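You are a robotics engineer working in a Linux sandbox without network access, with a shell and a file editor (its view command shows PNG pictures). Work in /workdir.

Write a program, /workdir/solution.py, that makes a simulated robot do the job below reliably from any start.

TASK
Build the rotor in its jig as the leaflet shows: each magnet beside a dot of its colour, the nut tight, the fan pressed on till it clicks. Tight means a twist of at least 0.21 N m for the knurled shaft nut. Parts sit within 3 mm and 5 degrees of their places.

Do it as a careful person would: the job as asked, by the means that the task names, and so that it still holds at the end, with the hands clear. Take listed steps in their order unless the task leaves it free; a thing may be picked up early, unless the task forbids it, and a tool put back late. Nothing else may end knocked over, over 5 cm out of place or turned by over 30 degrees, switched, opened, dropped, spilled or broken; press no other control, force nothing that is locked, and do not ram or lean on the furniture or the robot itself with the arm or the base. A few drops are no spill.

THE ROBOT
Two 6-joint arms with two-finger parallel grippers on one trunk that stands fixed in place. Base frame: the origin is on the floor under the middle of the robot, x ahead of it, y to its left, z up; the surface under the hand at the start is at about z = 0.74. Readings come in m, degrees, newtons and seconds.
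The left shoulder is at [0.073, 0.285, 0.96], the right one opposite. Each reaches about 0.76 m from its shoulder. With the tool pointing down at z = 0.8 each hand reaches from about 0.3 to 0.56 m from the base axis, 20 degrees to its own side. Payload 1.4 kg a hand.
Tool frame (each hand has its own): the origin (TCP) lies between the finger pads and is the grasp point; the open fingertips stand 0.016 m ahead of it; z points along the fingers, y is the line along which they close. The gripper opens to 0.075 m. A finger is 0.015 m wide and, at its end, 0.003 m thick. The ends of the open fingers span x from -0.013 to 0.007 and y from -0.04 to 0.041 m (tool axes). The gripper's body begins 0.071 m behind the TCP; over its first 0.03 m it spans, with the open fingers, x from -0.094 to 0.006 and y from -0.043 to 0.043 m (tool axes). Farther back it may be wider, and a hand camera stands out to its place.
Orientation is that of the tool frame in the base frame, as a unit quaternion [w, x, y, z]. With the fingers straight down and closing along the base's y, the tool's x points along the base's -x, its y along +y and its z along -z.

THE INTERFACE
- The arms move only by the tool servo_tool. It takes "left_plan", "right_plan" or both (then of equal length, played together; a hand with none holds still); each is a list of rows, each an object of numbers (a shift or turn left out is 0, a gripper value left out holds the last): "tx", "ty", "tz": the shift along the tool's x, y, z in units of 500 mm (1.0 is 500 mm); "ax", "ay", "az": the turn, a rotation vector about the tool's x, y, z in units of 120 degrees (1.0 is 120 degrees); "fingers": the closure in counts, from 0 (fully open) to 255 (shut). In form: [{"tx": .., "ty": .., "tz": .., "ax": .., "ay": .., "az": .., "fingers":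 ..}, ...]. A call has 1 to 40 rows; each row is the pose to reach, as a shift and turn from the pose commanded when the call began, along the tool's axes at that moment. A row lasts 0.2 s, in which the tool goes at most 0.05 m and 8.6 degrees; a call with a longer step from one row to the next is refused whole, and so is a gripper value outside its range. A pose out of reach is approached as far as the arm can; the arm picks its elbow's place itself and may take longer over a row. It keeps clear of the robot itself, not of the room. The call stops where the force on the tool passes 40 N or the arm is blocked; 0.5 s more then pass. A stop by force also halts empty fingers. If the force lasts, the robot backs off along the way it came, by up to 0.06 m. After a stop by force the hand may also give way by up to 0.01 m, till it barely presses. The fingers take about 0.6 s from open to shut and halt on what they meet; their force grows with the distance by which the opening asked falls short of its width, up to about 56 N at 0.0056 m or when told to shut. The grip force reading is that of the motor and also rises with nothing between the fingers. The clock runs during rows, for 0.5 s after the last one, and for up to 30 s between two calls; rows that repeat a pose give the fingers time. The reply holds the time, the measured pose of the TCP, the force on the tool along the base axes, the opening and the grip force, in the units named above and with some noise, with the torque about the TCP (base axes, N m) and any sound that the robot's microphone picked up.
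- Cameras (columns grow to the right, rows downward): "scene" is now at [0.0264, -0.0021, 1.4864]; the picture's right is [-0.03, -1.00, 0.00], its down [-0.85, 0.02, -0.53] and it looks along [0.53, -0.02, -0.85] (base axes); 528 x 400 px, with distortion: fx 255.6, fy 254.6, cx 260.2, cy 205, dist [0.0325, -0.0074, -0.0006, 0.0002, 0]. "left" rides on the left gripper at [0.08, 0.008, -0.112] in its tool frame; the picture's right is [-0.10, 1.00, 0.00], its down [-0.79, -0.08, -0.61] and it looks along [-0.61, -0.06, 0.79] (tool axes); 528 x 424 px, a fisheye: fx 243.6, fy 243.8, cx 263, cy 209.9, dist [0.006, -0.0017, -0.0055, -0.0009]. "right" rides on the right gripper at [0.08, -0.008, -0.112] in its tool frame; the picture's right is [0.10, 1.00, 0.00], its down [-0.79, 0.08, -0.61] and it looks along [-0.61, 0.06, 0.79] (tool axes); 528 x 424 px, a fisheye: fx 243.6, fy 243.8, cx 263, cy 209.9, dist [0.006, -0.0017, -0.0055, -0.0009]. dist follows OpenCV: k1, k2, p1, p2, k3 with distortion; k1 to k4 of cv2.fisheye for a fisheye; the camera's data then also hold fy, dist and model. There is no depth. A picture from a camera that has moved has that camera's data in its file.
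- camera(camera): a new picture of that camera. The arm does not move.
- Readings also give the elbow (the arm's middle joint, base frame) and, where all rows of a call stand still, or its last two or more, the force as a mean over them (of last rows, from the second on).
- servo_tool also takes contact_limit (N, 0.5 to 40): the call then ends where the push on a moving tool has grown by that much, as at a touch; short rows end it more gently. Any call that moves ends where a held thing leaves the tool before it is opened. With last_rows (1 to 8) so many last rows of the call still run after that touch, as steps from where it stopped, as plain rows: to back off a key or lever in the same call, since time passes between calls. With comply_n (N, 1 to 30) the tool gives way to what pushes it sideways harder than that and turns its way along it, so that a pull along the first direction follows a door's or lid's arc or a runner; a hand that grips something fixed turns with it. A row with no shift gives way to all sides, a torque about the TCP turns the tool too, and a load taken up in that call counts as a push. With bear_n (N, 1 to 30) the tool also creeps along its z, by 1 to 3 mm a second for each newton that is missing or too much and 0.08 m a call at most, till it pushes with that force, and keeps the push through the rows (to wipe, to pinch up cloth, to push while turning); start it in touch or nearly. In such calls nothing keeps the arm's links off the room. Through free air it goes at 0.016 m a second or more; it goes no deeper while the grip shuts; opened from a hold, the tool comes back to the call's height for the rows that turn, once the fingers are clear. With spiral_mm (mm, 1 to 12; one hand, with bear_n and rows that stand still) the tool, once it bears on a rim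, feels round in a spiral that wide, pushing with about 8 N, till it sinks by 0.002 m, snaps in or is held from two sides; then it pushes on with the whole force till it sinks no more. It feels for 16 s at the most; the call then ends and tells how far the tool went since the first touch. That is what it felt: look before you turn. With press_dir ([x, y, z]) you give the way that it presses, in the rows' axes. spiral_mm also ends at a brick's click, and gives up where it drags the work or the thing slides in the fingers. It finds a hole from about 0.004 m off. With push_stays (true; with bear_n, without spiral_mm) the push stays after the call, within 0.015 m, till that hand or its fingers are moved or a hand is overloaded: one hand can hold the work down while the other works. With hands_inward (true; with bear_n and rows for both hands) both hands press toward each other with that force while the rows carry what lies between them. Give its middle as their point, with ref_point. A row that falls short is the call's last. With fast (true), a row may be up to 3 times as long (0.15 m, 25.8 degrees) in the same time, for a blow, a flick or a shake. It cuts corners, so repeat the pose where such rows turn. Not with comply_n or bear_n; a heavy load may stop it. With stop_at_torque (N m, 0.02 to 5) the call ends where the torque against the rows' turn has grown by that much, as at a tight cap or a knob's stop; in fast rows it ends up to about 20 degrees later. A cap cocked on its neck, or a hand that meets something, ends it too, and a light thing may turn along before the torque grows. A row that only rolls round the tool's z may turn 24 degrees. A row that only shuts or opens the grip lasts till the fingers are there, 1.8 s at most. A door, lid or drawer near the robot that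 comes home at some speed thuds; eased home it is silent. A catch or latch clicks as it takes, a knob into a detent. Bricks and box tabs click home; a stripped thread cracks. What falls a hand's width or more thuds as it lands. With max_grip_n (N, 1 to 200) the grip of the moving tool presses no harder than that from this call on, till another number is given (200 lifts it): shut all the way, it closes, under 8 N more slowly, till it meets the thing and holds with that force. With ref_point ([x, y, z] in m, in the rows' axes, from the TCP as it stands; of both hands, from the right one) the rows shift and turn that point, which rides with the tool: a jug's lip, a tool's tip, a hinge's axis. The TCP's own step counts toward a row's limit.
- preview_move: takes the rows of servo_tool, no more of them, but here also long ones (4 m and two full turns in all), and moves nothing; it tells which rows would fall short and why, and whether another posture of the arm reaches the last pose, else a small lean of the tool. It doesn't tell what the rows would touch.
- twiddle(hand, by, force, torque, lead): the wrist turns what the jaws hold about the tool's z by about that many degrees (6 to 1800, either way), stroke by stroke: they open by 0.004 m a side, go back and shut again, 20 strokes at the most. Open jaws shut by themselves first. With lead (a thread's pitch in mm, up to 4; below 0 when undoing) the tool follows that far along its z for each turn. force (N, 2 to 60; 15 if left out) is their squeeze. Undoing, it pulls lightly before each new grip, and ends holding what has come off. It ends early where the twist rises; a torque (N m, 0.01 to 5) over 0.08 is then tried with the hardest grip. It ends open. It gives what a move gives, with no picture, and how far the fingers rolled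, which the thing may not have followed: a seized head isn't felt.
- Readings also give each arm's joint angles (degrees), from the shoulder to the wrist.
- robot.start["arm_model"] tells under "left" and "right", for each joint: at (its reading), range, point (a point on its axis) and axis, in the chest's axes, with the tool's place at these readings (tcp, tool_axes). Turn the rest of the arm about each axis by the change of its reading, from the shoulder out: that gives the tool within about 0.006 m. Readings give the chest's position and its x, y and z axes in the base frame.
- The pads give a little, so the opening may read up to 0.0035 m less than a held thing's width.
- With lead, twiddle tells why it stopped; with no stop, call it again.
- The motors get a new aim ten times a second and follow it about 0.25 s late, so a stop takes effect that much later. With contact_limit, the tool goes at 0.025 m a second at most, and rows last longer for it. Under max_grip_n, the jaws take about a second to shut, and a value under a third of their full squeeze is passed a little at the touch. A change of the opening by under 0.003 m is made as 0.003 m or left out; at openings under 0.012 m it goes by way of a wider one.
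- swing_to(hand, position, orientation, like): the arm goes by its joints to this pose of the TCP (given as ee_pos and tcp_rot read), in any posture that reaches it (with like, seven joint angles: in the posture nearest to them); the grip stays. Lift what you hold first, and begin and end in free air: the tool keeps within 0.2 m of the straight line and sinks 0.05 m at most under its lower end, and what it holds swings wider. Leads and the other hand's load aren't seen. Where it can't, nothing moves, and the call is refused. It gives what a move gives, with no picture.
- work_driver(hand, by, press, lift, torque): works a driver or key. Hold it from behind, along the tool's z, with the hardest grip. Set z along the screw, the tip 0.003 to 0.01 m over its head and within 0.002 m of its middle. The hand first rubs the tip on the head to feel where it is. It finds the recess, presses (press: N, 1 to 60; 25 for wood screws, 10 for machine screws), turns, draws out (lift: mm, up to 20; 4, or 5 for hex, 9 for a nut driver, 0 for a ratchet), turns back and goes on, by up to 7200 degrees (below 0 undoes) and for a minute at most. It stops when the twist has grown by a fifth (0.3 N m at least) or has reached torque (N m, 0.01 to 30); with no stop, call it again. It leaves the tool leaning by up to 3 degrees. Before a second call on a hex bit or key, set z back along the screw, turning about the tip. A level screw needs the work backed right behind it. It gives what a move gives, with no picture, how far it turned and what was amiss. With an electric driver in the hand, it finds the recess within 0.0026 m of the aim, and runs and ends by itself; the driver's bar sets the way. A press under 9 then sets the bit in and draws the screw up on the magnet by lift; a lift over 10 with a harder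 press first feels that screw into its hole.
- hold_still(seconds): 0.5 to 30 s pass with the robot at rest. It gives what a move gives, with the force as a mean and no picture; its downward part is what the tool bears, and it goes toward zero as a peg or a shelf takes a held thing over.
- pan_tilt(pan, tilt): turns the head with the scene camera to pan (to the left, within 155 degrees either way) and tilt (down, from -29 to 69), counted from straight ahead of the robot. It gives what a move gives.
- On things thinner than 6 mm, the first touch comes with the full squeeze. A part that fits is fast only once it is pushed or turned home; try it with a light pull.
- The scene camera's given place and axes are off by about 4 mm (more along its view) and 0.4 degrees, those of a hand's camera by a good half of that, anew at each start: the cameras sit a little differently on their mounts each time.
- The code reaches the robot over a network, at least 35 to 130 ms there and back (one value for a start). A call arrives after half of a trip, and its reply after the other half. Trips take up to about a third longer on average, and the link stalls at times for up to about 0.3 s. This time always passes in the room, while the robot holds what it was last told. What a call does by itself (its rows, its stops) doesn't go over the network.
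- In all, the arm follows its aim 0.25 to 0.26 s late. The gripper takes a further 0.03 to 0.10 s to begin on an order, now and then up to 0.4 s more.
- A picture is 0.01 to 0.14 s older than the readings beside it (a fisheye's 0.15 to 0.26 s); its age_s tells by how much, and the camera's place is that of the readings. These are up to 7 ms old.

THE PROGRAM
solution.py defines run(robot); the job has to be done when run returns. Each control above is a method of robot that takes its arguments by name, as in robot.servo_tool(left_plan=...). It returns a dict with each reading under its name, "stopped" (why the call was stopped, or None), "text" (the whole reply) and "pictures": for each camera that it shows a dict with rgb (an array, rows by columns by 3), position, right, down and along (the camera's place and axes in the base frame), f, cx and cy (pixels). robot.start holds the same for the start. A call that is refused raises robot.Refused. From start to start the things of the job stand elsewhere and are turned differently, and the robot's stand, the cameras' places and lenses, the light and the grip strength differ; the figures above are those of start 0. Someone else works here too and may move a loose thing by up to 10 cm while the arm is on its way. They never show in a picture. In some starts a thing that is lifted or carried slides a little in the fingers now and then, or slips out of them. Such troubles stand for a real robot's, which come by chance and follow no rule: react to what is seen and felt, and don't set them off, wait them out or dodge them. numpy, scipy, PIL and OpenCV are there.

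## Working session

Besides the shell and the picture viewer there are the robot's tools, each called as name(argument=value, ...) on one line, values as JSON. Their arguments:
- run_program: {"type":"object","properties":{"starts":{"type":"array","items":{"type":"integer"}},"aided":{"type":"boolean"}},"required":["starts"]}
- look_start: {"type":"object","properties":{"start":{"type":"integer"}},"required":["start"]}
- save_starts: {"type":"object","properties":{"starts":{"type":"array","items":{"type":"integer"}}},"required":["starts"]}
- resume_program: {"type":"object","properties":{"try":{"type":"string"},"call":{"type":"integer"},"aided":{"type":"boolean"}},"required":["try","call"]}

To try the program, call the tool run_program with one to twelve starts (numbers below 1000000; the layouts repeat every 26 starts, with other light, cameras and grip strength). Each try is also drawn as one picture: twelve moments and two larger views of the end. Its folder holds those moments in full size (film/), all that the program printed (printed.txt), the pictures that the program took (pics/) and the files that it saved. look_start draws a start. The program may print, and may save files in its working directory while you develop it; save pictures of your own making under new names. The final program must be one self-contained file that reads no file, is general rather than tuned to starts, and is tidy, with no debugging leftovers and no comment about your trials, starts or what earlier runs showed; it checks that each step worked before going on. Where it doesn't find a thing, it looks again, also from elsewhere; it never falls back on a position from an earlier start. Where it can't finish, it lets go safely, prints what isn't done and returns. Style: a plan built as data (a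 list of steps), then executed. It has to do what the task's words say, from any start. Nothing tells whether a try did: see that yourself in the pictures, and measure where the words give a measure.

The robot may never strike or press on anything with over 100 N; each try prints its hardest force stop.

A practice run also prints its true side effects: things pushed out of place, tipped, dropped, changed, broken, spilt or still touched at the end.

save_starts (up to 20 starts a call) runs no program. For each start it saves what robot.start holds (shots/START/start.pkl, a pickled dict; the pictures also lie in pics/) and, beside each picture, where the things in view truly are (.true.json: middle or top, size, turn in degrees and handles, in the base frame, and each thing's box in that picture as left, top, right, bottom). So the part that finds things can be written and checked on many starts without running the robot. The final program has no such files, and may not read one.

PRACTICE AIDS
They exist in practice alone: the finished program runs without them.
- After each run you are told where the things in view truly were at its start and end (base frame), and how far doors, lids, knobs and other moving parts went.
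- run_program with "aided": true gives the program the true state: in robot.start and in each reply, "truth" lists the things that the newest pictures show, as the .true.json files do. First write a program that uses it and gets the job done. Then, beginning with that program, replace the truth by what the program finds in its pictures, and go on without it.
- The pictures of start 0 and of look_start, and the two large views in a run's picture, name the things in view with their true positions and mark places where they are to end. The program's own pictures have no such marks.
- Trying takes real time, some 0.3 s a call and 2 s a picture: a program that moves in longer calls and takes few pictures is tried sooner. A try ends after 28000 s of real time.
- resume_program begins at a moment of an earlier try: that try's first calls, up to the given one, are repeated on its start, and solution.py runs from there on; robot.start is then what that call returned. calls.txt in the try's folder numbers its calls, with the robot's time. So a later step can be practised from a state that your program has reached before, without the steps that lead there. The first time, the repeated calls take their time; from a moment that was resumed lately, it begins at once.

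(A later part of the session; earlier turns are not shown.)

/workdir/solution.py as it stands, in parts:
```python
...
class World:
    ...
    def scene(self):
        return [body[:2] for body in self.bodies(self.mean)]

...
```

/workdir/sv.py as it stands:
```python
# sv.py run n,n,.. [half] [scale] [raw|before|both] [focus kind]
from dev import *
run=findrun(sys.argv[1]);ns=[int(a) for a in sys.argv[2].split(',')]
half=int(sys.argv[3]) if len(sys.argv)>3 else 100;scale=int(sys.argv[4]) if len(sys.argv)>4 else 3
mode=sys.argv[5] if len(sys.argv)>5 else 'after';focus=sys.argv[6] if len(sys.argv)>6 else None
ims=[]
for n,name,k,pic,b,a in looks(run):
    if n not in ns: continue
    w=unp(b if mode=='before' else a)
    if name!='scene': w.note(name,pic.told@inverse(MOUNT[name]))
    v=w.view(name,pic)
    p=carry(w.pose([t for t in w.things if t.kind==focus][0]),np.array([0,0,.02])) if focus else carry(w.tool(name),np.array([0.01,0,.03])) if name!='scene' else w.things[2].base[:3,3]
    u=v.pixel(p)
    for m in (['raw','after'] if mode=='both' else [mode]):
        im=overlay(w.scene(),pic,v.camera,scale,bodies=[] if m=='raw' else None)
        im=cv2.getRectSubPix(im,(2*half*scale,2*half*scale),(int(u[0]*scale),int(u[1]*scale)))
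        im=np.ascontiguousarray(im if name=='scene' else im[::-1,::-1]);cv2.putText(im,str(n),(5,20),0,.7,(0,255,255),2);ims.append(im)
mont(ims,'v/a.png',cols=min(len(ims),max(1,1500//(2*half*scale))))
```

View /workdir/start0/pics/000_scene.png

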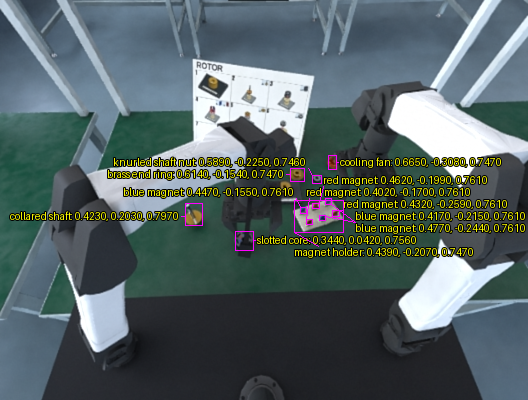

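```bash
cd /workdir && for f in x3.py x4.py x5.py x6.py; do echo "--- $f"; cat $f; done; for r in 010 011 012 013 014 016 017 021 022 026 029 030; do echo "=== $r"; sed -n '/^def run/,$p' runs/${r}_start9/solution.py | wc -l; done
```

```text
--- x3.py
def run(robot):
    job=begin(robot,'014_start9','hover');w=job.world
    try:
        co=job.part['core'];arm=job.arms['right'];job.arms['left'].aim_known=arm.aim_known=False
        arm.find_aim();arm.line(shifted(arm.tool,UP*8*MM))
        job.line_up(arm,lambda:job.seat(135*MM),np.zeros(3),(.6*MM,1.5*MM,.7*DEG))
        job.look(arm.hand);print(rel(job,co));truth_of(job,'core')
        for z in (110,85,62):
            r=arm.line(job.tool_for(arm,job.seat(z*MM)),4*MM,contact_limit=12);job.look(arm.hand)
            print(rel(job,co));truth_of(job,'core','collared')
        arm.grip(75*MM);arm.held=None
        w.put(co,job.seat(54*MM),spread(.7,.7,3,1,1,3))
        job.look(arm.hand);print(rel(job,co));truth_of(job,'core','collared')
        arm.line(shifted(backed(arm.tool,.06),UP*.02));job.look(arm.hand);print(rel(job,co));print(rel(job,job.part['shaft']));truth_of(job,'core','collared');mark(job,'core')
    except Exception: traceback.print_exc()
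    dump()
--- x4.py
def run(robot):
    job=begin(robot);w=job.world;rng=np.random.default_rng(1)
    try:
        h='left';a=job.arms[h];rig=job.rig
        def swing(T):
            x,y,z,ww=Rotation.from_matrix(T[:3,:3]).as_quat()
            r=rig.call('swing_to',hand=h,position=T[:3,3].tolist(),orientation=[ww,x,y,z],like=rig.state[h+'_joint angles']);a.aim=T;return r
        swing(rig.reading(h))
        def err():
            q=w.joints[h];qa=joints_for(h,a.aim)[0];return (q-qa)/DEG
        T0=a.aim
        for size in (.1,.25,.5,1):
            E=[]
            for i in range(10):
                a.send([shifted(a.aim,size*MM*unit(rng.normal(size=3)))]);E.append(np.r_[err()[[0,2]],rig.reading(h)[:3,3]*1e3])
            print('servo',size,np.diff(E,axis=0).std(0))
        for size in (.3,1,3,8):
            E=[];t=rig.state['time'];P=[]
            for i in range(10):
                q0=w.joints[h];G=shifted(T0,size*MM*unit(rng.normal(size=3)));swing(a.aim_for(w.tool(h)@inverse(rig.reading(h))@G));E.append(err());print('   ',(w.joints[h]-q0)[:4]/DEG,err()[:4]) if size==3 else 0;P.append(gap(G,rig.reading(h))[:3]*1e3)
            print('swing',size,np.std(E,0),np.sqrt(np.mean(np.square(P),0)),(rig.state['time']-t)/8)
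        print(w.joints[h]/DEG)
    except Exception: traceback.print_exc()
    dump()
--- x5.py
def run(robot):
    job=begin(robot,'017_start9','mag0');w=job.world;k=1;rng=np.random.default_rng(0)
    try:
        for m in job.magnets: m.shapes=SHAPES[m.kind]
        co=job.part['core'];a=SLOTS[k];flip=np.pi
        slot=lambda z,x=0,y=0: w.pose(co)@upright(*polar(SLOT_RADIUS*MM,a),z,a+flip)@pose([x,y,0])
        m=job.magnets[1]
        hold=best_hold([(w.pose(m),.02,1),(slot(16*MM),.025,.5)],[(GRIPS['edges'],[0,np.pi])],w.standing(m));print(hold[:3],hold.tool[:3,2])
        job.pick(m,hold);arm=job.arms[hold.hand];job.look(arm.hand)
        arm.travel(job.tool_for(arm,slot(44*MM)))
        job.line_up(arm,lambda:slot(35*MM),np.zeros(3),(.6*MM,1.5*MM,.8*DEG));mark(job,'hover');print(w.joints[arm.hand]/DEG)
        def at(): T=inverse(slot(32*MM))@w.pose(m);return np.r_[T[:3,3]*1e3,T[:2,2]/DEG]
        for i in range(18):
            x=[0,-1,1][i%3]*MM
            arm.settle(job.tool_for(arm,slot(34.5*MM,x)),arm.held.base[:3,3],(.5*MM,1.2*MM,1.2*DEG));p0=at()
            arm.line(job.tool_for(arm,slot(28.5*MM,x)),2*MM);p1=at();F=job.rig.state[arm.hand+'_force']
            w.doubt(co,spread(.2,.2,0,.1,.1,.2));job.look(arm.hand);p2=at()
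            arm.line(job.tool_for(arm,slot(23*MM,x)),2*MM);p3=at()
            print('PECK',now(),x*1e3,p0[:3],p1[:3],p2,p3[:3],[(t['tilt']) for t in job.rig.state['truth'] if 'blue' in t['name'] and t['centre'][2]>.8])
            arm.line(job.tool_for(arm,slot(36*MM)),4*MM);job.look(arm.hand)
    except Exception: traceback.print_exc()
    dump()
--- x6.py
def run(robot):
    job=begin(robot,'017_start9','hover1');w=job.world
    try:
        r=job.arms['right'];l=job.arms['left'];m=r.held;co=job.part['core']
        r.line(shifted(r.tool,UP*12*MM))
        c=w.pose(m)[:3,3]+UP*.008
        print(desc(w.pose(m)),r.tool[:3,2])
        for hd,p,d in ((-30,25,.045),(-75,30,.045)):
            R=pointing(hd*DEG,p*DEG)
            T=pose(c-R@np.array([0.0,0,0.0])-R[:,2]*d*.3-np.array([np.cos(hd*DEG),np.sin(hd*DEG),0])*.055+UP*.02,R)
            print(ease_of_reach('left',T))
            l.travel(T);job.look('left');print(desc(w.pose(m)));truth_of(job,' magnet')
    except Exception: traceback.print_exc()
    dump()
=== 010
16
=== 011
16
=== 012
16
=== 013
18
=== 014
15
=== 016
16
=== 017
6
=== 021
14
=== 022
22
=== 026
22
=== 029
26
=== 030
27
```

```bash
cd /workdir && sed -n '/^wrapm(Job, .look/,$p;' runs/030_start9/solution.py; echo; sed -n '/^def rel/,$p' runs/026_start9/solution.py; echo; cat runs/021_start9/printed.txt | cut -c1-220 | head -150
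```

```text
wrapm(Job, 'look', quiet_mark)
def run(robot):
    job=begin(robot,'027_start9','f200');job.rig.robot.n=613
    import io
    class U(pickle.Unpickler):
        def find_class(self, m, n): return globals()[n] if m=='sol' else super().find_class(m, n)
    L=pickle.load(open('/workdir/runs/028_start9/log.pkl','rb'))
    w=U(io.BytesIO([e for e in L if e[0]=='obs' and e[1]==613][-1][5])).load()
    job.world=job.rig.world=w
    for a in job.arms.values(): a.world=w
    job.part={t.kind:t for t in w.things};job.rotor=job.part['core'];arm=job.arms['right'];fan=arm.held=job.part['fan']
    arm.aim=[e for e in L if e[0]=='aim' and e[1]<=613][-1][3]
    try:
        arm.grip(0,30)
        y=yaw_of(w.pose(fan))
        at=lambda h: w.pose(job.rotor)@upright(0,0,h-55*MM,y-yaw_of(w.pose(job.rotor)))
        def tell(s): job.look('right');print(s,rel(job,fan),'axis',(inverse(w.pose(job.part['jig']))@at(129*MM))[:2,3]*1e3,job.rig.state['right_force']);truth_of(job,'fan','collared')
        job.line_up(arm,lambda: at(133*MM));tell('up')
        out=unit((at(0)[:3,3]-SHOULDER['right'])*[1,1,0]);side=np.cross(UP,out)
        for a,b in ((-1,0),(-2,0),(-3,0),(-2,2),(-2,-2),(0,0)):
            g=job.tool_for(arm,shifted(at(128.5*MM),(a*out+b*side)*MM))
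            arm.send([arm.aim_for(g,1)]*4);tell((a,b))
            if w.pose(fan)[2,3]-TABLE<126*MM: break
        mark(job,'tip')
        job.release(arm,72*MM);w.put(fan,at(127*MM),spread(1,1,4,3,3,1));tell('released')
        mark(job,'rest')
    except Exception: traceback.print_exc()
    dump()

def rel(job,t): return desc(shifted(inverse(job.world.pose(job.part['jig']))@job.world.pose(t),UP*TABLE))
def run(robot):
    job=begin(robot,'025_start9','s19');w=job.world
    try:
        nut=job.part['nut'];grip=GRIPS['nut']._replace(tips=3.5*MM)
        arm=job.arms['right'];p=30*DEG;mid=30*DEG;half=50*DEG
        at=lambda h: upright(*w.pose(nut)[:3,3])@gripping(grip,h,p)
        for i in range(20,25):
            job.look('right');print('nut',rel(job,nut));truth_of(job,'nut','ring')
            arm.settle(at(mid+half),PAD,(1.5*MM,1.2*MM,2*DEG),tries=4)
            arm.grip(0,20)
            hs=np.linspace(mid+half,mid-half,15)
            r=arm.send([arm.aim_for(at(h)) for h in [*hs[1:],hs[-1],hs[-1]]],stop_at_torque=0.3)
            print(' end of stroke',mmdeg(gap(arm.tool,at(mid-half))))
            if r['stopped'] or abs(r['right_torque'][2])>.2:
                print(r['text']);mark(job,'tight');job.look('right');truth_of(job,'nut','ring','collared');print(job.rig.call('hold_still',seconds=1)['text']);break
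            arm.grip(44*MM)
            arm.find_aim()
            w.doubt(nut,spread(.3,.3,1,.3,.3,0))
            arm.send([arm.aim_for(at(h)) for h in [*hs[::-1],hs[0]]])
            mark(job,'s%d'%i)
    except Exception: traceback.print_exc()
    dump()

(520.5 -24.6 100.4) tilt 0.8,0.6 yaw 59.8 [ 0.2   0.36 -0.91]
46.29216721989229
 #248 send l {} t 293.3 F [-0.9, 14.4, 1.7] M [-1.13, 0.02, 0.44] w 29.0 g 0.1 None ['left hand out of reach, approached as far as the arm can: row 10 (row 10: the arm would meet the other arm; short by 0.011 m and 1.0 d
 #249 look left 0.2s [ 2.17  6.03  0.4   0.6  -0.18  0.79] ho95 ji75 st98 co86 sh44 ri98 nu92 re100 bl12 re87 bl93 re85 bl75 held blue [-0. -0.  0. -0.  0.  0.]
(509.5 -52.9 96.7) tilt 3.6,5.6 yaw 58.0
   TRUTH red magnet [0.515, 0.0, 0.811] yaw -90.0 tilt 0 [0.795, 0.827]
   TRUTH blue magnet [0.514, -0.05, 0.854] yaw -32.0 tilt 12 [0.838, 0.87]
   TRUTH blue magnet [0.442, -0.127, 0.761] yaw -84.0 tilt 0 [0.745, 0.777]
39.559923266162755
 #251 look left 0.2s [ 1.68  2.42 -0.11  0.14 -0.14  0.54] ho100 ji71 st96 co79 sh37 ri96 nu92 re0 bl91 re72 bl85 re92 bl90 held blue [-0.55 -1.21  1.31  0.39 -0.15  0.07]
(501.9 -40.5 99.3) tilt 4.2,3.2 yaw 60.9
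   TRUTH red magnet [0.515, 0.0, 0.811] yaw -90.0 tilt 0 [0.795, 0.827]
   TRUTH blue magnet [0.506, -0.034, 0.855] yaw -29.0 tilt 11 [0.838, 0.871]
   TRUTH red magnet [0.404, -0.225, 0.761] yaw -84.0 tilt 0 [0.745, 0.777]
   TRUTH blue magnet [0.442, -0.127, 0.761] yaw -84.0 tilt 0 [0.745, 0.777]
   TRUTH red magnet [0.447, -0.174, 0.761] yaw -84.0 tilt 0 [0.745, 0.777]
   TRUTH blue magnet [0.452, -0.22, 0.761] yaw -84.0 tilt 0 [0.745, 0.777]
```

```bash
cd /workdir && for r in 010 012 013 014 016 017; do echo "=== $r"; sed -n '/^def run(/,$p' runs/${r}_start9/solution.py; done; ls runs/027_start9/pics | head -20; ls pics | head; ls v
```

```text
=== 010
def run(robot):
    job=begin(robot);w=job.world
    try:
        job.survey();job.read_magnets();job.read_mark(job.part['core']);job.read_mark(job.part['shaft'])
        for t in w.things: print(t.kind,desc(t.base))
        print(job.dots);mark(job,'survey')
        sh=job.part['shaft']
        hold=best_hold([(w.pose(sh),.01,1),(job.seat(5.5*MM),.04,1)],[(GRIPS['shaft'],ANY_HEADING)],w.standing(sh));print(hold[:3])
        job.pick(sh,hold);arm=job.arms[hold.hand];job.look(arm.hand);mark(job,'picked')
        arm.travel(job.tool_for(arm,job.seat(52*MM)))
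        job.line_up(arm,lambda:job.seat(41*MM),np.zeros(3),(.6*MM,1.5*MM,.7*DEG));mark(job,'hover')
        print(desc(inverse(job.seat(-TABLE))@w.pose(sh)))
        arm.send([arm.aim],bear_n=6,spiral_mm=4,press_dir=down(arm));job.look(arm.hand)
        print(desc(inverse(job.seat(-TABLE))@w.pose(sh)))
    except Exception: traceback.print_exc()
    dump()
=== 012
def run(robot):
    job=begin(robot);w=job.world
    try:
        job.survey();job.read_magnets();job.read_mark(job.part['core']);job.read_mark(job.part['shaft'])
        for t in w.things: print(t.kind,desc(t.base))
        print(job.dots);mark(job,'survey')
        sh=job.part['shaft']
        hold=best_hold([(w.pose(sh),.01,1),(job.seat(5.5*MM),.04,1)],[(GRIPS['shaft'],ANY_HEADING)],w.standing(sh));print(hold[:3])
        job.pick(sh,hold);arm=job.arms[hold.hand];job.look(arm.hand);mark(job,'picked')
        arm.travel(job.tool_for(arm,job.seat(52*MM)))
        job.line_up(arm,lambda:job.seat(41*MM),np.zeros(3),(.6*MM,1.5*MM,.7*DEG));mark(job,'hover')
        print(desc(inverse(job.seat(-TABLE))@w.pose(sh)))
        arm.send([arm.aim],bear_n=6,spiral_mm=4,press_dir=down(arm));job.look(arm.hand)
        print(desc(inverse(job.seat(-TABLE))@w.pose(sh)))
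    except Exception: traceback.print_exc()
    dump()
=== 013
def run(robot):
    job=begin(robot,'012_start9','hover');w=job.world
    try:
        sh=job.part['shaft'];arm=job.arms['left']
        job.look('left');print(rel(job,sh));truth_of(job,'collared')
        print([t for t in job.rig.state['truth'] if 'collared' in t['name']])
        for z in (37,33,29,22,14,6):
            g=job.tool_for(arm,job.seat(z*MM))
            r=arm.line(g,3*MM,contact_limit=12);print(r['left_force'])
            job.look('left');print(z,rel(job,sh));truth_of(job,'collared')
            if r['stopped']: break
        T=w.pose(sh)
        arm.grip(30*MM);arm.held=None
        w.put(sh,job.seat(5.5*MM),spread(.7,.7,3,1,1,3))
        job.look('left');print(rel(job,sh));truth_of(job,'collared')
        arm.line(backed(arm.tool,.06));job.look('left');print(rel(job,sh));truth_of(job,'collared');mark(job,'shaft')
    except Exception: traceback.print_exc()
    dump()
=== 014
def run(robot):
    job=begin(robot,'013_start9','shaft');w=job.world
    try:
        co=job.part['core']
        hold=best_hold([(w.pose(co),.02,1),(job.seat(53.5*MM),.09,.4)],[(GRIPS['core'],ANY_HEADING)],w.standing(co));print(hold[:3],np.arccos(-hold.tool[2,2])/DEG)
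        job.pick(co,hold);arm=job.arms[hold.hand];job.look(arm.hand);truth_of(job,'core');print(desc(w.pose(co)));mark(job,'picked')
        arm.travel(job.tool_for(arm,job.seat(146*MM)))
        job.line_up(arm,lambda:job.seat(135*MM),np.zeros(3),(.6*MM,1.5*MM,.7*DEG));mark(job,'hover')
        job.look(arm.hand);print(rel(job,co));truth_of(job,'core')
        for i in range(4):
            r=arm.send([arm.aim],bear_n=6,spiral_mm=4,press_dir=down(arm));job.look(arm.hand)
            print(rel(job,co));truth_of(job,'core','collared');mark(job,'s%d'%i)
            if w.pose(co)[2,3]<TABLE+58*MM: break
    except Exception: traceback.print_exc()
    dump()
=== 016
def run(robot):
    job=begin(robot,'014_start9','hover');w=job.world
    try:
        co=job.part['core'];arm=job.arms['right'];job.arms['left'].aim_known=arm.aim_known=False
        arm.find_aim();arm.line(shifted(arm.tool,UP*8*MM))
        job.line_up(arm,lambda:job.seat(135*MM),np.zeros(3),(.6*MM,1.5*MM,.7*DEG))
        job.look(arm.hand);print(rel(job,co));truth_of(job,'core')
        for z in (110,85,62):
            r=arm.line(job.tool_for(arm,job.seat(z*MM)),4*MM,contact_limit=12);job.look(arm.hand)
            print(rel(job,co));truth_of(job,'core','collared')
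        arm.grip(75*MM);arm.held=None
        w.put(co,job.seat(54*MM),spread(.7,.7,3,1,1,3))
        job.look(arm.hand);print(rel(job,co));truth_of(job,'core','collared')
        arm.line(shifted(backed(arm.tool,.06),UP*.02));job.look(arm.hand);print(rel(job,co));print(rel(job,job.part['shaft']));truth_of(job,'core','collared');mark(job,'core')
    except Exception: traceback.print_exc()
    dump()
=== 017
def run(robot):
    job=begin(robot,'016_start9','core');w=job.world
    try:
        for k in (0,1): magnet(job,k)
    except Exception: traceback.print_exc()
    dump()
581_right.json
581_right.png
599_right.json
599_right.png
617_right.json
617_right.png
634_right.json
634_right.png
653_right.json
653_right.png
a.png
b.png
left.png
right.png
scene.png
```

```bash
cd /workdir && cat runs/022_start9/printed.txt | cut -c1-200 | tail -30; cat runs/023_start9/printed.txt | cut -c1-200 | head -90
```

```text
PECK 347 -1.0 [-1.2   0.13  2.53] [-0.41 -0.45 -3.56] [ 0.73  0.28 -2.48 -0.22  0.13] [-0.86 -0.28 -6.52] [6]
 #349 look right 0.1s [-0.71  0.29 -0.26 -0.02  0.11  0.05] ji73 co73 sh42 ri90 bl77 held blue [-0.   -0.01  0.03  0.04  0.01 -0.01]
 #352 settle 3 calls True [0.06 0.26 0.14] [0.08 0.01 0.14]
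 #354 look right 0.1s [ 0.17 -0.04  0.48  0.01 -0.05 -0.01] ji69 co73 sh30 ri89 re0 bl90 held blue [-0.02 -0.03  0.   -0.    0.01 -0.06]
PECK 355 1.0 [ 0.74 -0.08  2.36] [-0.37 -0.61 -3.46] [ 0.13 -0.28 -3.23  0.18  0.01] [ 0.06  0.29 -7.21] [6]
 #357 look right 0.2s [ 0.02 -0.65 -0.85 -0.1   0.07 -0.07] ji70 co70 sh40 ri87 bl81 held blue [-0.02 -0.02  0.    0.01 -0.01  0.01]
 #367 settle 10 calls False [-0.72 -0.13  0.56] [ 0.15 -0.08  0.1 ]
 #369 look right 0.2s [-0.03  0.32  0.58  0.05 -0.03  0.01] ji74 co71 sh33 ri91 bl75 held blue [-0.03 -0.05 -0.02  0.02 -0.01 -0.01]
PECK 370 0.0 [ 0.48 -0.56  1.95] [-0.65 -0.57 -2.62] [-0.1   0.08 -2.34  0.24 -0.07] [-0.62 -0.22 -6.36] [6]
 #372 look right 0.1s [-0.03 -0.68 -0.82 -0.1   0.07 -0.06] ji70 co68 sh33 ri92 bl85 held blue [-0.09 -0.15  0.   -0.24  0.1   0.03]
 #382 settle 10 calls False [0.69 0.61 0.99] [ 0.7  -0.68  0.2 ]
 #384 look right 0.2s [-0.36  0.51  0.56  0.06  0.01  0.06] ji68 co72 sh36 ri87 bl77 held blue [-0.07 -0.09 -0.03 -0.07  0.01 -0.04]
PECK 385 -1.0 [-1.87  0.29  1.51] [-2.57  0.21  0.15] [-1.81  1.28  0.31  0.01 -0.06] [-1.12 -0.4  -8.02] [6]
 #387 look right 0.2s [ 0.27 -0.49 -0.38 -0.04  0.01 -0.07] ji70 co71 sh31 ri86 bl89 held blue [-0.05 -0.13  0.02 -0.17  0.08  0.03]
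 #390 settle 3 calls True [ 0.16  0.31 -0.45] [0.07 0.05 0.01]
 #392 look right 0.1s [ 0.72 -0.32  0.93  0.02 -0.14 -0.06] ji68 co69 sh31 ri88 bl82 held blue [ 0.09  0.08  0.14  0.12 -0.14  0.01]
PECK 393 1.0 [ 0.65 -0.01  2.95] [ 0.54  0.03 -1.65] [ 1.01 -0.61 -0.77 -0.24  0.19] [ 1.07 -0.59 -2.63] [7]
 #395 look right 0.1s [-0.15 -0.39 -0.34 -0.04  0.07 -0.03] ji69 st100 co71 sh28 ri88 bl85 held blue [ 0.02  0.1   0.09  0.13 -0.04  0.05]
 #402 settle 7 calls True [0.34 0.03 0.76] [ 0.14 -0.44 -0.01]
 #404 look right 0.2s [-0.08 -0.3  -0.21 -0.03  0.05 -0.04] ji69 co68 sh25 ri90 bl76 held blue [ 0.   -0.07  0.03  0.   -0.   -0.02]
PECK 405 0.0 [-0.19  0.28  1.74] [ 0.39  0.   -4.02] [ 0.24  0.07 -4.87  0.07 -0.05] [ 0.13  0.09 -6.45] [7]
 #407 look right 0.2s [ 0.09 -0.25 -0.13 -0.03  0.   -0.03] ji67 co69 sh36 ri88 re0 bl77 held blue [-0.12 -0.13 -0.07 -0.12  0.11 -0.04]
 #412 settle 5 calls True [-0.02 -0.15  0.12] [ 0.43 -0.51 -0.  ]
 #414 look right 0.2s [-0.41  0.68  0.23  0.05  0.01  0.09] ji71 co71 sh28 ri85 re0 bl78 held blue [ 0.04  0.03  0.15 -0.   -0.02  0.01]
PECK 415 -1.0 [-0.86  0.05  2.38] [-0.75 -0.94 -0.73] [ 0.14  0.27 -0.6  -0.08  0.06] [-0.22 -0.37 -6.56] [8]
 #417 look right 0.2s [ 0.05 -0.42 -0.4  -0.04  0.04 -0.05] ji67 co71 sh33 ri89 bl83 held blue [-0.09 -0.19  0.03 -0.25  0.11 -0.05]
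 #424 settle 7 calls True [ 0.09 -0.39 -0.26] [0.02 0.21 0.06]
 #426 look right 0.1s [ 0.47 -0.01  0.97  0.05 -0.12 -0.02] ji69 co71 sh26 ri89 bl89 held blue [-0.03 -0.08  0.07 -0.07  0.02  0.  ]
PECK 427 1.0 [1.29 0.28 2.76] [ 0.53  0.27 -3.32] [ 0.97  0.15 -2.19  0.    0.14] [ 0.01 -0.5  -6.13] [8]
 #429 look right 0.2s [-0.33 -0.02 -0.28 -0.04  0.06  0.02] ji70 st100 co69 sh36 ri90 re0 bl79 held blue [ 0.02  0.04  0.05  0.03 -0.05  0.02]
 #240 look right 0.1s [-0.45 -0.41 -1.05 -0.11  0.16 -0.02] ji67 st91 co70 ri88 bl78 held blue [-0.   -0.03  0.01  0.02 -0.05  0.02]
 #245 settle 5 calls True [0.15 0.1  1.29] [-0.25  0.02 -0.02]
 #246 look right 0.1s [-0.15  0.2   0.35  0.02  0.    0.03] ji67 co65 ri89 bl82 held blue [-0.03 -0.03  0.13 -0.01 -0.    0.01]
 #249 settle 3 calls True [ 0.44 -0.12  0.71] [-0.25 -0.07 -0.08]
 #251 look right 0.1s [ 0.22  0.36  1.05  0.07 -0.11  0.03] ji68 co60 ri94 bl74 held blue [ 0.    0.04 -0.12  0.2  -0.09 -0.11]
 #253 look right 0.1s [ 0.23 -0.39  0.17 -0.03 -0.03 -0.05] ji70 co57 ri89 bl71 held blue [-0.01 -0.01 -0.08  0.13 -0.05 -0.01]
 #255 send r {'max_grip_n': np.int64(200)} t 297.1 F [1.0, 0.4, 1.4] M [0.01, 0.06, -0.03] w 22.9 g 0.2 None []
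 #257 look right 0.2s [-1.74  1.16 -0.73 -0.01  0.27  0.23] ji76 st86 co63 ri87
   TRUTH blue magnet [0.525, -0.018, 0.811] yaw -30.0 tilt 0 [0.795, 0.827]
ring (np.float64(5.994738085332994), 'left', Grip(tips=0.0055, width=0.028, room=0.018000000000000002, force=35)) [ 0.47 -0.56 -0.68]
 #260 send l {'max_grip_n': np.int64(200)} t 307.0 F [-0.1, -0.8, 0.1] M [0.03, 0.0, 0.01] w 45.8 g 0.1 None []
 #264 look left 0.2s [-0.52  0.5  -0.31  0.19 -0.   -0.16] ji47 st76 co34 ri97 re93 bl75 re94 bl66
 #266 look left 0.1s [ 1.25  2.74 -0.59  0.01  0.03  0.24] ji35 st66 co25 ri92 re37 bl0
 #268 settle 2 calls True [-0.11  0.12  0.5 ] [ 0.09 -0.06 -0.24]
 #269 look left 0.2s [ 0.24  0.56 -0.22 -0.02  0.04  0.11] ji37 st89 co33 ri80 re50
 #270 send l {'max_grip_n': np.int64(35)} t 321.7 F [-2.3, 0.8, 1.5] M [0.0, 0.05, -0.01] w 27.3 g 32.1 None []
 #272 look left 0.1s [-1.46 -0.85 -1.99  0.    0.29 -0.09] ji38 st100 co22 ri78 held ring [ 0.01 -0.07  0.28 -0.16  0.09 -0.  ]
 #276 look left 0.2s [-1.03 -0.71 -0.33  0.15  0.   -0.17] ho98 ji56 fa100 co68 ri67 nu96 re83 bl76 re93 bl71 held ring [ 0.03 -0.02 -0.01  0.01  0.03 -0.  ]
 #278 settle 2 calls True [-0.26  0.45 -0.9 ] [-0.05  0.48  0.05]
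 #279 look left 0.1s [ 0.12  0.03  0.16  0.03 -0.04  0.02] ho98 ji62 fa100 co67 ri58 nu93 re83 bl84 re87 bl78 held ring [0.03 0.   0.01 0.   0.02 0.  ]
 #280 settle 1 calls True [-0.56  0.15 -0.97] [0.19 0.44 0.15]
 #282 look left 0.1s [ 0.04 -0.01  0.13  0.   -0.03  0.  ] ho97 ji66 fa100 co70 ri54 nu93 re91 bl84 re93 bl78 held ring [ 0.01 -0.03  0.01 -0.04  0.02  0.  ]
 #284 look left 0.1s [ 0.04  0.09  0.21  0.01 -0.01  0.01] ho98 ji60 fa89 co67 ri56 nu90 re91 bl84 re75 bl92 held ring [ 0.   -0.    0.   -0.02  0.    0.  ]
(2.8 -1.3 125.5) tilt -0.4,0.2 yaw -10.4
   TRUTH brass end ring [0.537, 0.0, 0.872] yaw -64.0 tilt 1 [0.865, 0.879]
== mark ringon at call 284 t 336.8
 #296 look left 0.2s [-0.14  1.4  -1.48  0.14  0.15  0.08] ho98 ji73 fa68 co26 ri32 nu100 re69 bl84 re94 bl83 held ring [-0.01  0.01  0.01 -0.   -0.    0.  ]
 #296 look left 0.1s [ 0.01  0.03 -0.05 -0.02 -0.   -0.  ] ho98 ji71 fa73 co23 ri36 nu100 re61 bl84 re94 bl83 held ring [-0.  0.  0. -0. -0.  0.]
(2.3 -1.2 87.4) tilt -0.0,0.5 yaw -10.4
   TRUTH brass end ring [0.536, 0.0, 0.834] yaw -65.0 tilt 1 [0.827, 0.841]
== mark ringlow at call 296 t 354.9
 #298 send l {'max_grip_n': np.int64(200)} t 357.5 F [-0.1, 0.3, -0.7] M [-0.01, -0.01, 0.01] w 46.1 g 0.1 None []
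 #300 look left 0.2s [-0.53 -1.34 -0.09 -0.03 -0.03 -0.16] ho100 ji75 st100 co48 ri86 nu96 re76 bl83 re92 bl83
(1.1 -0.7 86.1) tilt 0.1,0.1 yaw -10.5
   TRUTH brass end ring [0.535, 0.0, 0.833] yaw -65.0 tilt 0 [0.827, 0.84]
== mark ring at call 300 t 359.9
nut (np.float64(1.1811928131553922), 'right', Grip(tips=0.0025, width=0.028, room=0.018000000000000002, force=30)) [ 0.54  0.05 -0.84]
 #303 send r {'max_grip_n': np.int64(200)} t 367.7 F [2.5, -1.2, 0.5] M [0.0, 0.03, 0.03] w 45.8 g 0.0 None []
 #306 look right 0.2s [ 0.4   1.77  2.    0.28 -0.15  0.08] ho100 ji82 st66 fa94 co40 nu96 re82 bl93 re69 bl61
 #308 look right 0.3s [ 0.01  1.43  1.48  0.03 -0.13  0.08] ho96 ji69 st47 fa89 co31 nu85 re88 bl65 re63 bl66
 #309 settle 1 calls True [ 0.78  0.19 -0.99] [ 0.19  0.12 -0.21]
 #310 look right 0.1s [ 0.09 -0.11  0.05 -0.02 -0.   -0.02] ho96 ji69 st66 fa87 co33 nu85 re94 bl60 re66 bl70
 #311 send r {'max_grip_n': np.int64(30)} t 378.9 F [-2.5, -0.9, 1.1] M [-0.02, -0.05, 0.0] w 27.0 g 26.3 None []
 #313 look right 0.2s [-0.49  0.29 -0.68  0.03  0.14 -0.01] ho100 ji71 st80 fa97 co37 nu75 re95 bl71 re79 bl73 held nut [ 0.17  0.05  0.1  -0.05  0.4  -0.08]
 #317 look right 0.1s [ 0.03 -0.51  0.68  0.    0.   -0.02] ji77 st89 co55 nu64 held nut [ 0.13  0.11 -0.07  0.02  0.09 -0.01]
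 #327 settle 10 calls False [1.52 0.41 2.15] [0.02 0.06 0.11]
 #328 look right 0.2s [ 0.37 -1.04 -0.21 -0.09  0.01 -0.08] ji81 st94 co63 nu64 held nut [ 0.03  0.06 -0.07  0.    0.08 -0.05]
 #332 settle 4 calls True [0.61 0.22 0.83] [-0.33  0.23  0.11]
 #333 look right 0.1s [ 0.38 -0.35  0.27 -0.01 -0.06 -0.03] ji75 st94 co55 nu60 held nut [ 0.12  0.09 -0.02  0.09 -0.04 -0.01]
 #333 settle 0 calls True [0.15 0.14 0.72] [-0.37  0.17  0.15]
 #335 look right 0.1s [ 0.16  0.24  0.84  0.09 -0.07  0.01] ji74 st92 co60 nu69 held nut [ 0.01  0.04 -0.07  0.05  0.02 -0.03]
 #337 look right 0.1s [-0.1  -0.06 -0.01  0.    0.03 -0.01] ji78 st94 co58 nu63 held nut [ 0.02  0.03 -0.06  0.03  0.04 -0.01]
(1.6 1.1 125.3) tilt -0.0,0.1 yaw 29.4
   TRUTH knurled shaft nut [0.536, 0.001, 0.871] yaw -93.0 tilt 0 [0.865, 0.877]
== mark nuton at call 337 t 405.6
 #343 look right 0.2s [-0.43  0.37  0.1   0.03  0.06  0.08] ji82 st92 co50 nu40 held nut [ 0.  0. -0. -0.  0.  0.]
 #343 look right 0.1s [-0.01  0.    0.01 -0.    0.    0.  ] ji81 st92 co49 nu48 held nut [ 0.47  0.7  -0.72  1.79  0.07  0.2 ]
(0.5 1.1 106.9) tilt 0.4,-1.2 yaw 30.1
   TRUTH knurled shaft nut [0.534, 0.001, 0.853] yaw -93.0 tilt 1 [0.847, 0.86]
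== mark nutlow at call 343 t 413.8
 #345 send r {'max_grip_n': np.int64(200)} t 416.4 F [0.0, 0.4, 0.6] M [-0.01, -0.01, -0.02] w 45.8 g 0.1 None []
 #347 look right 0.1s [-0.78  0.52 -0.25 -0.02  0.09  0.08] ji80 st94 co50 nu70
(0.8 -0.4 107.3) tilt 0.1,0.3 yaw 29.6
   TRUTH knurled shaft nut [0.535, 0.0, 0.853] yaw -93.0 tilt 0 [0.847, 0.859]
== mark nut at call 347 t 418.8
```

```bash
cd /workdir && sed -n '/^def magnet(/,/^def run/p' runs/017_start9/solution.py; sed -n '/^def rel/,$p' runs/029_start9/solution.py | tail -15; python3 - <<'E'
import json,glob
print(open(sorted(glob.glob('shots/0/pics/*scene.true.json'))[0]).read()[:3000])
E
```

```text
def magnet(job,k,limit=None):
    w=job.world;co=job.part['core'];a=SLOTS[k]
    slot=lambda z,flip: w.pose(co)@upright(*polar(SLOT_RADIUS*MM,a),z,a+flip)
    opts=[]
    for m in job.magnets:
        if m.kind==job.dots[k] and m.base[2,3]<TABLE+.02:
            for flip in (0,np.pi):
                h=best_hold([(w.pose(m),.02,1),(slot(16*MM,flip),.025,.5)],[(GRIPS['edges'],[0,np.pi]),(GRIPS['faces'],[np.pi/2,-np.pi/2])],w.standing(m))
                opts.append((h.cost,h,m,flip))
    c,hold,m,flip=min(opts,key=lambda o:o[0]);print('MAGNET',k,hold[:3],np.arccos(-hold.tool[2,2])/DEG)
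    job.pick(m,hold);arm=job.arms[hold.hand];job.look(arm.hand)
    arm.travel(job.tool_for(arm,slot(44*MM,flip)))
    job.line_up(arm,lambda:slot(35*MM,flip),np.zeros(3),(.6*MM,1.5*MM,.8*DEG));mark(job,'hover%d'%k)
    r=lambda: print(desc(inverse(slot(-TABLE,flip))@w.pose(m)),[(t['centre'],t['yaw'],t['tilt']) for t in job.rig.state['truth'] if ' magnet' in t['name'] and t['centre'][2]>.8])
    job.look(arm.hand);r()
    arm.send([arm.aim],bear_n=4,spiral_mm=3,press_dir=down(arm));job.look(arm.hand);r()
    if (inverse(slot(0,flip))@w.pose(m))[2,3]>28*MM: raise Trouble('not in')
    arm.grip(hold.grip.width+7*MM);arm.held=None
    w.put(m,slot(0,flip),spread(.3,.3,.3,.3,.3,1))
    arm.find_aim();arm.line(backed(arm.tool,.04));job.look(arm.hand);r();mark(job,'mag%d'%k)
def run(robot):
    try:
        job.look('right');print(rel(job,fan));truth_of(job,'fan')
        arm.grip(0,45)
        job.look('right');print(rel(job,fan));truth_of(job,'fan')
        y=yaw_of(w.pose(fan))
        at=lambda h: w.pose(job.rotor)@upright(0,0,h-55*MM,y-yaw_of(w.pose(job.rotor)))
        job.line_up(arm,lambda: at(133*MM))
        arm.line(job.tool_for(arm,at(128*MM)),2*MM);job.look('right');print(rel(job,fan));truth_of(job,'fan','collared')
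        for push in (2,4,6,9,12,15,18,21):
            h=w.pose(fan)[2,3]-TABLE
            goal=arm.aim_for(job.tool_for(arm,at(h)),push);whole=gap(arm.aim,goal)
            r=arm.send([nudged(arm.aim,whole*min(i/3,1)) for i in range(1,7)]);print('push',push,'F',r['right_force'],'M',r['right_torque'],r['right_width'])
            job.look('right');print(rel(job,fan));truth_of(job,'fan','collared')
    except Exception: traceback.print_exc()
    dump()
{"time_s": 0.0, "things": [{"name": "collared shaft", "centre": [0.423, 0.203, 0.797], "size": [0.054, 0.054, 0.114], "yaw": -64.0, "tilt": 0, "foot_top_z": [0.74, 0.854], "box": [185, 203, 202, 225]}, {"name": "slotted core", "centre": [0.344, 0.042, 0.756], "size": [0.056, 0.056, 0.032], "yaw": -101.0, "tilt": 0, "foot_top_z": [0.74, 0.772], "box": [235, 231, 253, 250]}, {"name": "brass end ring", "centre": [0.614, -0.154, 0.747], "size": [0.054, 0.054, 0.013], "yaw": -115.0, "tilt": 0, "foot_top_z": [0.74, 0.753], "box": [290, 168, 304, 181]}, {"name": "red magnet", "centre": [0.402, -0.17, 0.761], "size": [0.016, 0.005, 0.032], "yaw": -71.0, "tilt": 0, "foot_top_z": [0.745, 0.777], "box": [306, 219, 312, 224]}, {"name": "blue magnet", "centre": [0.417, -0.215, 0.761], "size": [0.016, 0.005, 0.032], "yaw": -71.0, "tilt": 0, "foot_top_z": [0.745, 0.777], "box": [319, 215, 325, 220]}, {"name": "red magnet", "centre": [0.432, -0.259, 0.761], "size": [0.016, 0.005, 0.032], "yaw": -71.0, "tilt": 0, "foot_top_z": [0.745, 0.777], "box": [332, 210, 339, 216]}, {"name": "blue magnet", "centre": [0.447, -0.155, 0.761], "size": [0.016, 0.005, 0.032], "yaw": -71.0, "tilt": 0, "foot_top_z": [0.745, 0.777], "box": [300, 207, 306, 213]}, {"name": "red magnet", "centre": [0.462, -0.199, 0.761], "size": [0.016, 0.005, 0.032], "yaw": -71.0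, "tilt": 0, "foot_top_z": [0.745, 0.777], "box": [312, 203, 319, 208]}, {"name": "blue magnet", "centre": [0.477, -0.244, 0.761], "size": [0.016, 0.005, 0.032], "yaw": -71.0, "tilt": 0, "foot_top_z": [0.745, 0.777], "box": [325, 198, 331, 204]}, {"name": "knurled shaft nut", "centre": [0.589, -0.225, 0.746], "size": [0.028, 0.028, 0.012], "yaw": 67.0, "tilt": 0, "foot_top_z": [0.74, 0.752], "box": [312, 175, 321, 183]}, {"name": "cooling fan", "centre": [0.665, -0.308, 0.747], "size": [0.054, 0.054, 0.015], "yaw": -167.0, "tilt": 0, "foot_top_z": [0.74, 0.755], "box": [328, 155, 336, 169]}, {"name": "magnet holder", "centre": [0.439, -0.207, 0.747], "size": [0.144, 0.084, 0.015], "yaw": -71.0, "tilt": 0, "foot_top_z": [0.74, 0.755], "box": [294, 200, 343, 232]}, {"name": "shaft holder", "centre": [0.605, 0.04, 0.754], "size": [0.07, 0.07, 0.028], "yaw": -90.0, "tilt": 0, "foot_top_z": [0.74, 0.768]}]}
```

```bash
cd /workdir && python3 sv.py 023 300,333,347 130 2 raw && cp v/a.png v/b.png; cat runs/029_start9/printed.txt | cut -c1-220 | head -50
```

```text
 #614 look right 0.1s [-0.03  0.02  0.08  0.01  0.01 -0.01] ji72 st97 fa82 co54 held fan [ 0.01  0.04  0.03  0.07  0.01 -0.  ]
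(1.5 0.0 133.9) tilt 0.1,0.0 yaw -10.0
   TRUTH cooling fan [0.535, 0.0, 0.881] yaw 44.0 tilt 1 [0.874, 0.889]
 #615 send r {'max_grip_n': np.int64(45)} t 862.3 F [-1.3, -0.6, -0.2] M [-0.02, -0.02, -0.01] w 52.8 g 42.5 None []
 #616 look right 0.1s [-0.09  0.08 -0.01  0.    0.01  0.02] ji75 st100 fa85 co56 held fan [ 0.02  0.09 -0.02  0.06 -0.02 -0.  ]
(2.0 0.3 133.7) tilt 0.0,-0.2 yaw -10.0
   TRUTH cooling fan [0.535, 0.0, 0.88] yaw 44.0 tilt 1 [0.872, 0.888]
 #617 look right 0.1s [-0.03  0.02  0.   -0.    0.    0.01] ji74 st100 fa80 co55 held fan [-0.    0.05 -0.    0.06 -0.   -0.  ]
 #621 settle 4 calls True [0.64 0.21 0.31] [-0.09  0.16  0.08]
 #623 look right 0.1s [ 0.25  0.21  0.93  0.08 -0.09  0.01] ji72 st94 fa86 co56 held fan [ 0.04  0.05 -0.05  0.06 -0.02 -0.  ]
(3.0 1.4 129.0) tilt 0.2,-0.1 yaw -10.1
   TRUTH collared shaft [0.535, 0.0, 0.814] yaw -98.0 tilt 0 [0.757, 0.871]
   TRUTH cooling fan [0.537, 0.001, 0.877] yaw 44.0 tilt 1 [0.869, 0.885]
push 2 F [0.6, 0.7, 10.4] M [-0.1, 0.09, -0.01] 0.0528
 #625 look right 0.1s [ 0.45  0.17  0.98  0.09 -0.12 -0.02] ji74 st94 fa84 co50 held fan [ 0.04  0.05 -0.03  0.07 -0.02 -0.  ]
(3.1 1.7 129.0) tilt 0.1,-0.1 yaw -10.0
   TRUTH collared shaft [0.535, 0.0, 0.814] yaw -98.0 tilt 0 [0.757, 0.871]
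   TRUTH cooling fan [0.537, 0.001, 0.877] yaw 44.0 tilt 1 [0.869, 0.885]
push 4 F [-4.6, -2.9, 16.1] M [-0.05, 0.11, 0.0] 0.0528
 #627 look right 0.1s [ 0.39  0.89  2.07  0.21 -0.21  0.05] ji71 st85 fa87 co52 held fan [ 0.02  0.03 -0.02  0.   -0.    0.  ]
(3.9 2.1 128.4) tilt 0.2,-0.2 yaw -10.0
   TRUTH collared shaft [0.536, 0.0, 0.814] yaw -98.0 tilt 1 [0.757, 0.871]
   TRUTH cooling fan [0.537, 0.001, 0.877] yaw 44.0 tilt 1 [0.869, 0.885]
push 6 F [-6.0, -2.6, 23.9] M [-0.13, 0.14, 0.01] 0.0528
 #629 look right 0.1s [ 1.89  1.41  4.22  0.4  -0.57  0.  ] ji70 st58 fa83 co48 held fan [ 0.02  0.02 -0.01 -0.03  0.03  0.  ]
(4.5 2.6 127.6) tilt 0.2,-0.2 yaw -10.1
   TRUTH collared shaft [0.536, 0.0, 0.814] yaw -97.0 tilt 1 [0.756, 0.872]
   TRUTH cooling fan [0.537, 0.002, 0.877] yaw 44.0 tilt 1 [0.869, 0.885]
push 9 F [-3.4, -1.3, 27.5] M [0.15, -0.1, -0.05] 0.0528
 #631 look right 0.1s [0. 0. 0. 0. 0. 0.] ji11 st0 fa17 co4 held fan [0. 0. 0. 0. 0. 0.]
 #631 look right 0.1s [-0. -0.  0. -0.  0.  0.] ji9 st0 fa69 co5 held fan [-0.75  0.27  3.39 -7.81 11.86  0.71]
(1.2 3.2 114.9) tilt 12.8,8.2 yaw -9.1
   TRUTH collared shaft [0.536, 0.001, 0.814] yaw -96.0 tilt 2 [0.756, 0.872]
   TRUTH cooling fan [0.538, 0.003, 0.873] yaw 43.0 tilt 15 [0.859, 0.888]
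 #632 send r {} t 881.6 F [-0.3, 0.7, 24.4] M [-0.03, 0.01, 0.02] w 52.8 g 42.6 None ['heard: snap']
push 12 F [-0.3, 0.7, 24.4] M [-0.03, 0.01, 0.02] 0.0528
 #633 look right 0.2s [0. 0. 0. 0. 0. 0.] ji9 st0 fa1 co7 held fan [0. 0. 0. 0. 0. 0.]
 #633 look right 0.2s [0. 0. 0. 0. 0. 0.] ji10 st0 fa6 co8 held fan [0. 0. 0. 0. 0. 0.]
(-2.9 -1.6 82.2) tilt 2.1,1.3 yaw -10.0
   TRUTH collared shaft [0.535, 0.0, 0.814] yaw -94.0 tilt 0 [0.757, 0.871]
   TRUTH cooling fan [0.535, 0.0, 0.86] yaw 41.0 tilt 0 [0.852, 0.868]
 #634 send r {} t 883.9 F [-10.4, -6.5, 14.5] M [0.06, -0.13, 0.07] w 51.9 g 38.3 stopped in row 4 (right hand): the force on the tool passed its limit at 51 N (the readings are from after the stop); the commanded pose i
push 15 F [-10.4, -6.5, 14.5] M [0.06, -0.13, 0.07] 0.0519
 #635 look right 0.2s [ 0.64  0.04  1.85  0.16 -0.23 -0.01] ji80 st59 fa0 co34 held fan [-0.02 -0.01  0.01 -0.01  0.02 -0.01]
 #635 look right 0.1s [-0.05 -0.05  0.1   0.01 -0.03  0.01] ji81 st68 fa0 co33 held fan [-0.01 -0.01  0.01 -0.    0.   -0.  ]
(10.2 8.5 89.0) tilt -2.2,-2.1 yaw -10.0
   TRUTH collared shaft [0.536, 0.001, 0.814] yaw -93.0 tilt 2 [0.756, 0.872]
   TRUTH cooling fan [0.537, 0.002, 0.86] yaw 42.0 tilt 2 [0.852, 0.869]
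Traceback (most recent call last):
  File "solution.py", line 1315, in run
```

View /workdir/v/b.png

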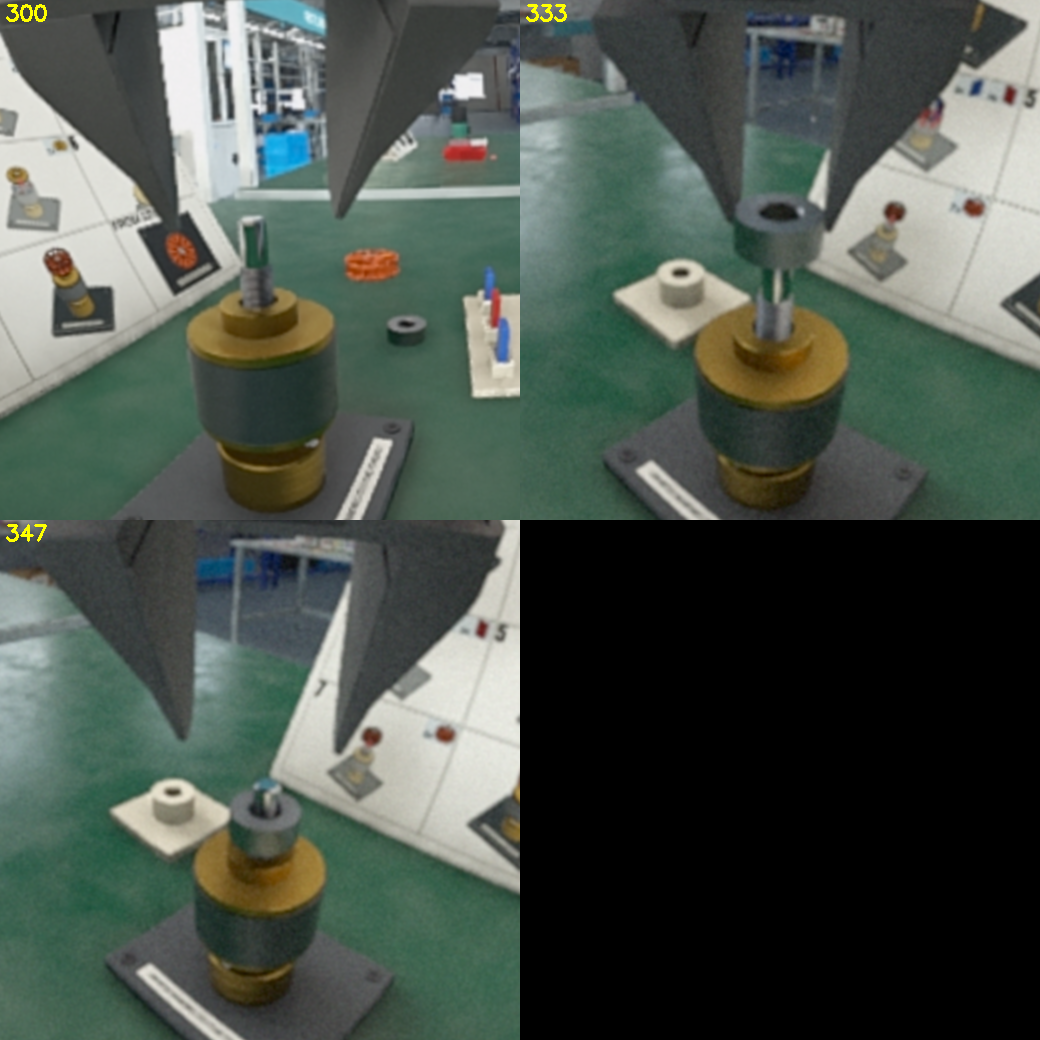

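```bash
cd /workdir && cat runs/030_start9/printed.txt | cut -c1-200 | tail -32; python3 sv.py 017 $(grep -o '#[0-9]* look' runs/017_start9/printed.txt | tr -dc '0-9\n' | uniq | head -9 | paste -sd,) 100 2 raw
```

```text
 #614 send r {'max_grip_n': np.int64(30)} t 862.1 F [-2.3, -0.4, -1.3] M [0.0, -0.02, -0.02] w 52.8 g 26.4 None []
 #615 look right 0.1s [-0.05  0.12  0.12  0.01 -0.01  0.02] ji76 st100 fa79 co53 held fan [-0.03  0.09 -0.01  0.11 -0.02 -0.01]
 #615 settle 0 calls True [-0.39 -0.41 -1.  ] [-0.17  0.38 -0.06]
 #616 look right 0.1s [-0.03 -0.02  0.02 -0.    0.    0.  ] ji73 st100 fa80 co55 held fan [-0.02  0.06  0.    0.08  0.01 -0.01]
up (1.9 0.4 133.7) tilt -0.0,-0.2 yaw -10.0 axis [ 1.42 -0.14] [-2.3, -0.4, -1.3]
   TRUTH collared shaft [0.535, 0.0, 0.814] yaw -99.0 tilt 0 [0.757, 0.871]
   TRUTH cooling fan [0.536, 0.0, 0.881] yaw 44.0 tilt 0 [0.873, 0.889]
 #618 look right 0.1s [-0.07  0.34  0.5   0.07 -0.03  0.03] ji77 st97 fa85 co51 held fan [ 0.01  0.04 -0.04  0.08 -0.   -0.01]
(-1, 0) (1.5 0.0 127.5) tilt 0.5,0.1 yaw -10.1 axis [ 1.37 -0.42] [-2.6, -1.7, -0.2]
   TRUTH collared shaft [0.535, 0.0, 0.814] yaw -99.0 tilt 0 [0.757, 0.871]
   TRUTH cooling fan [0.535, 0.0, 0.875] yaw 44.0 tilt 1 [0.867, 0.883]
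 #620 look right 0.1s [-0.67 -0.14 -1.02 -0.09  0.16  0.02] ji79 st80 fa79 co51 held fan [ 0.04  0.05 -0.04  0.08 -0.03 -0.  ]
(-2, 0) (1.1 -0.3 125.5) tilt 0.3,-0.2 yaw -10.1 axis [ 1.45 -0.53] [3.1, 2.3, -0.6]
   TRUTH collared shaft [0.535, 0.0, 0.814] yaw -98.0 tilt 0 [0.757, 0.871]
   TRUTH cooling fan [0.535, 0.0, 0.872] yaw 44.0 tilt 1 [0.865, 0.88]
== mark tip at call 620 t 866.8
 #622 send r {'max_grip_n': np.int64(200)} t 869.4 F [-3.9, -2.7, 0.8] M [0.02, -0.02, 0.0] w 71.9 g 0.1 None []
 #624 look right 0.1s [-0.37  0.18  0.17  0.    0.04  0.05] ji81 st96 fa68 co49
released (1.2 -0.7 116.0) tilt 2.2,-1.0 yaw -10.1 axis [ 1.61 -0.45] [2.0, 0.4, -1.9]
   TRUTH collared shaft [0.535, 0.0, 0.814] yaw -98.0 tilt 0 [0.757, 0.871]
   TRUTH cooling fan [0.535, 0.0, 0.863] yaw 44.0 tilt 0 [0.855, 0.87]
== mark rest at call 624 t 871.8
```

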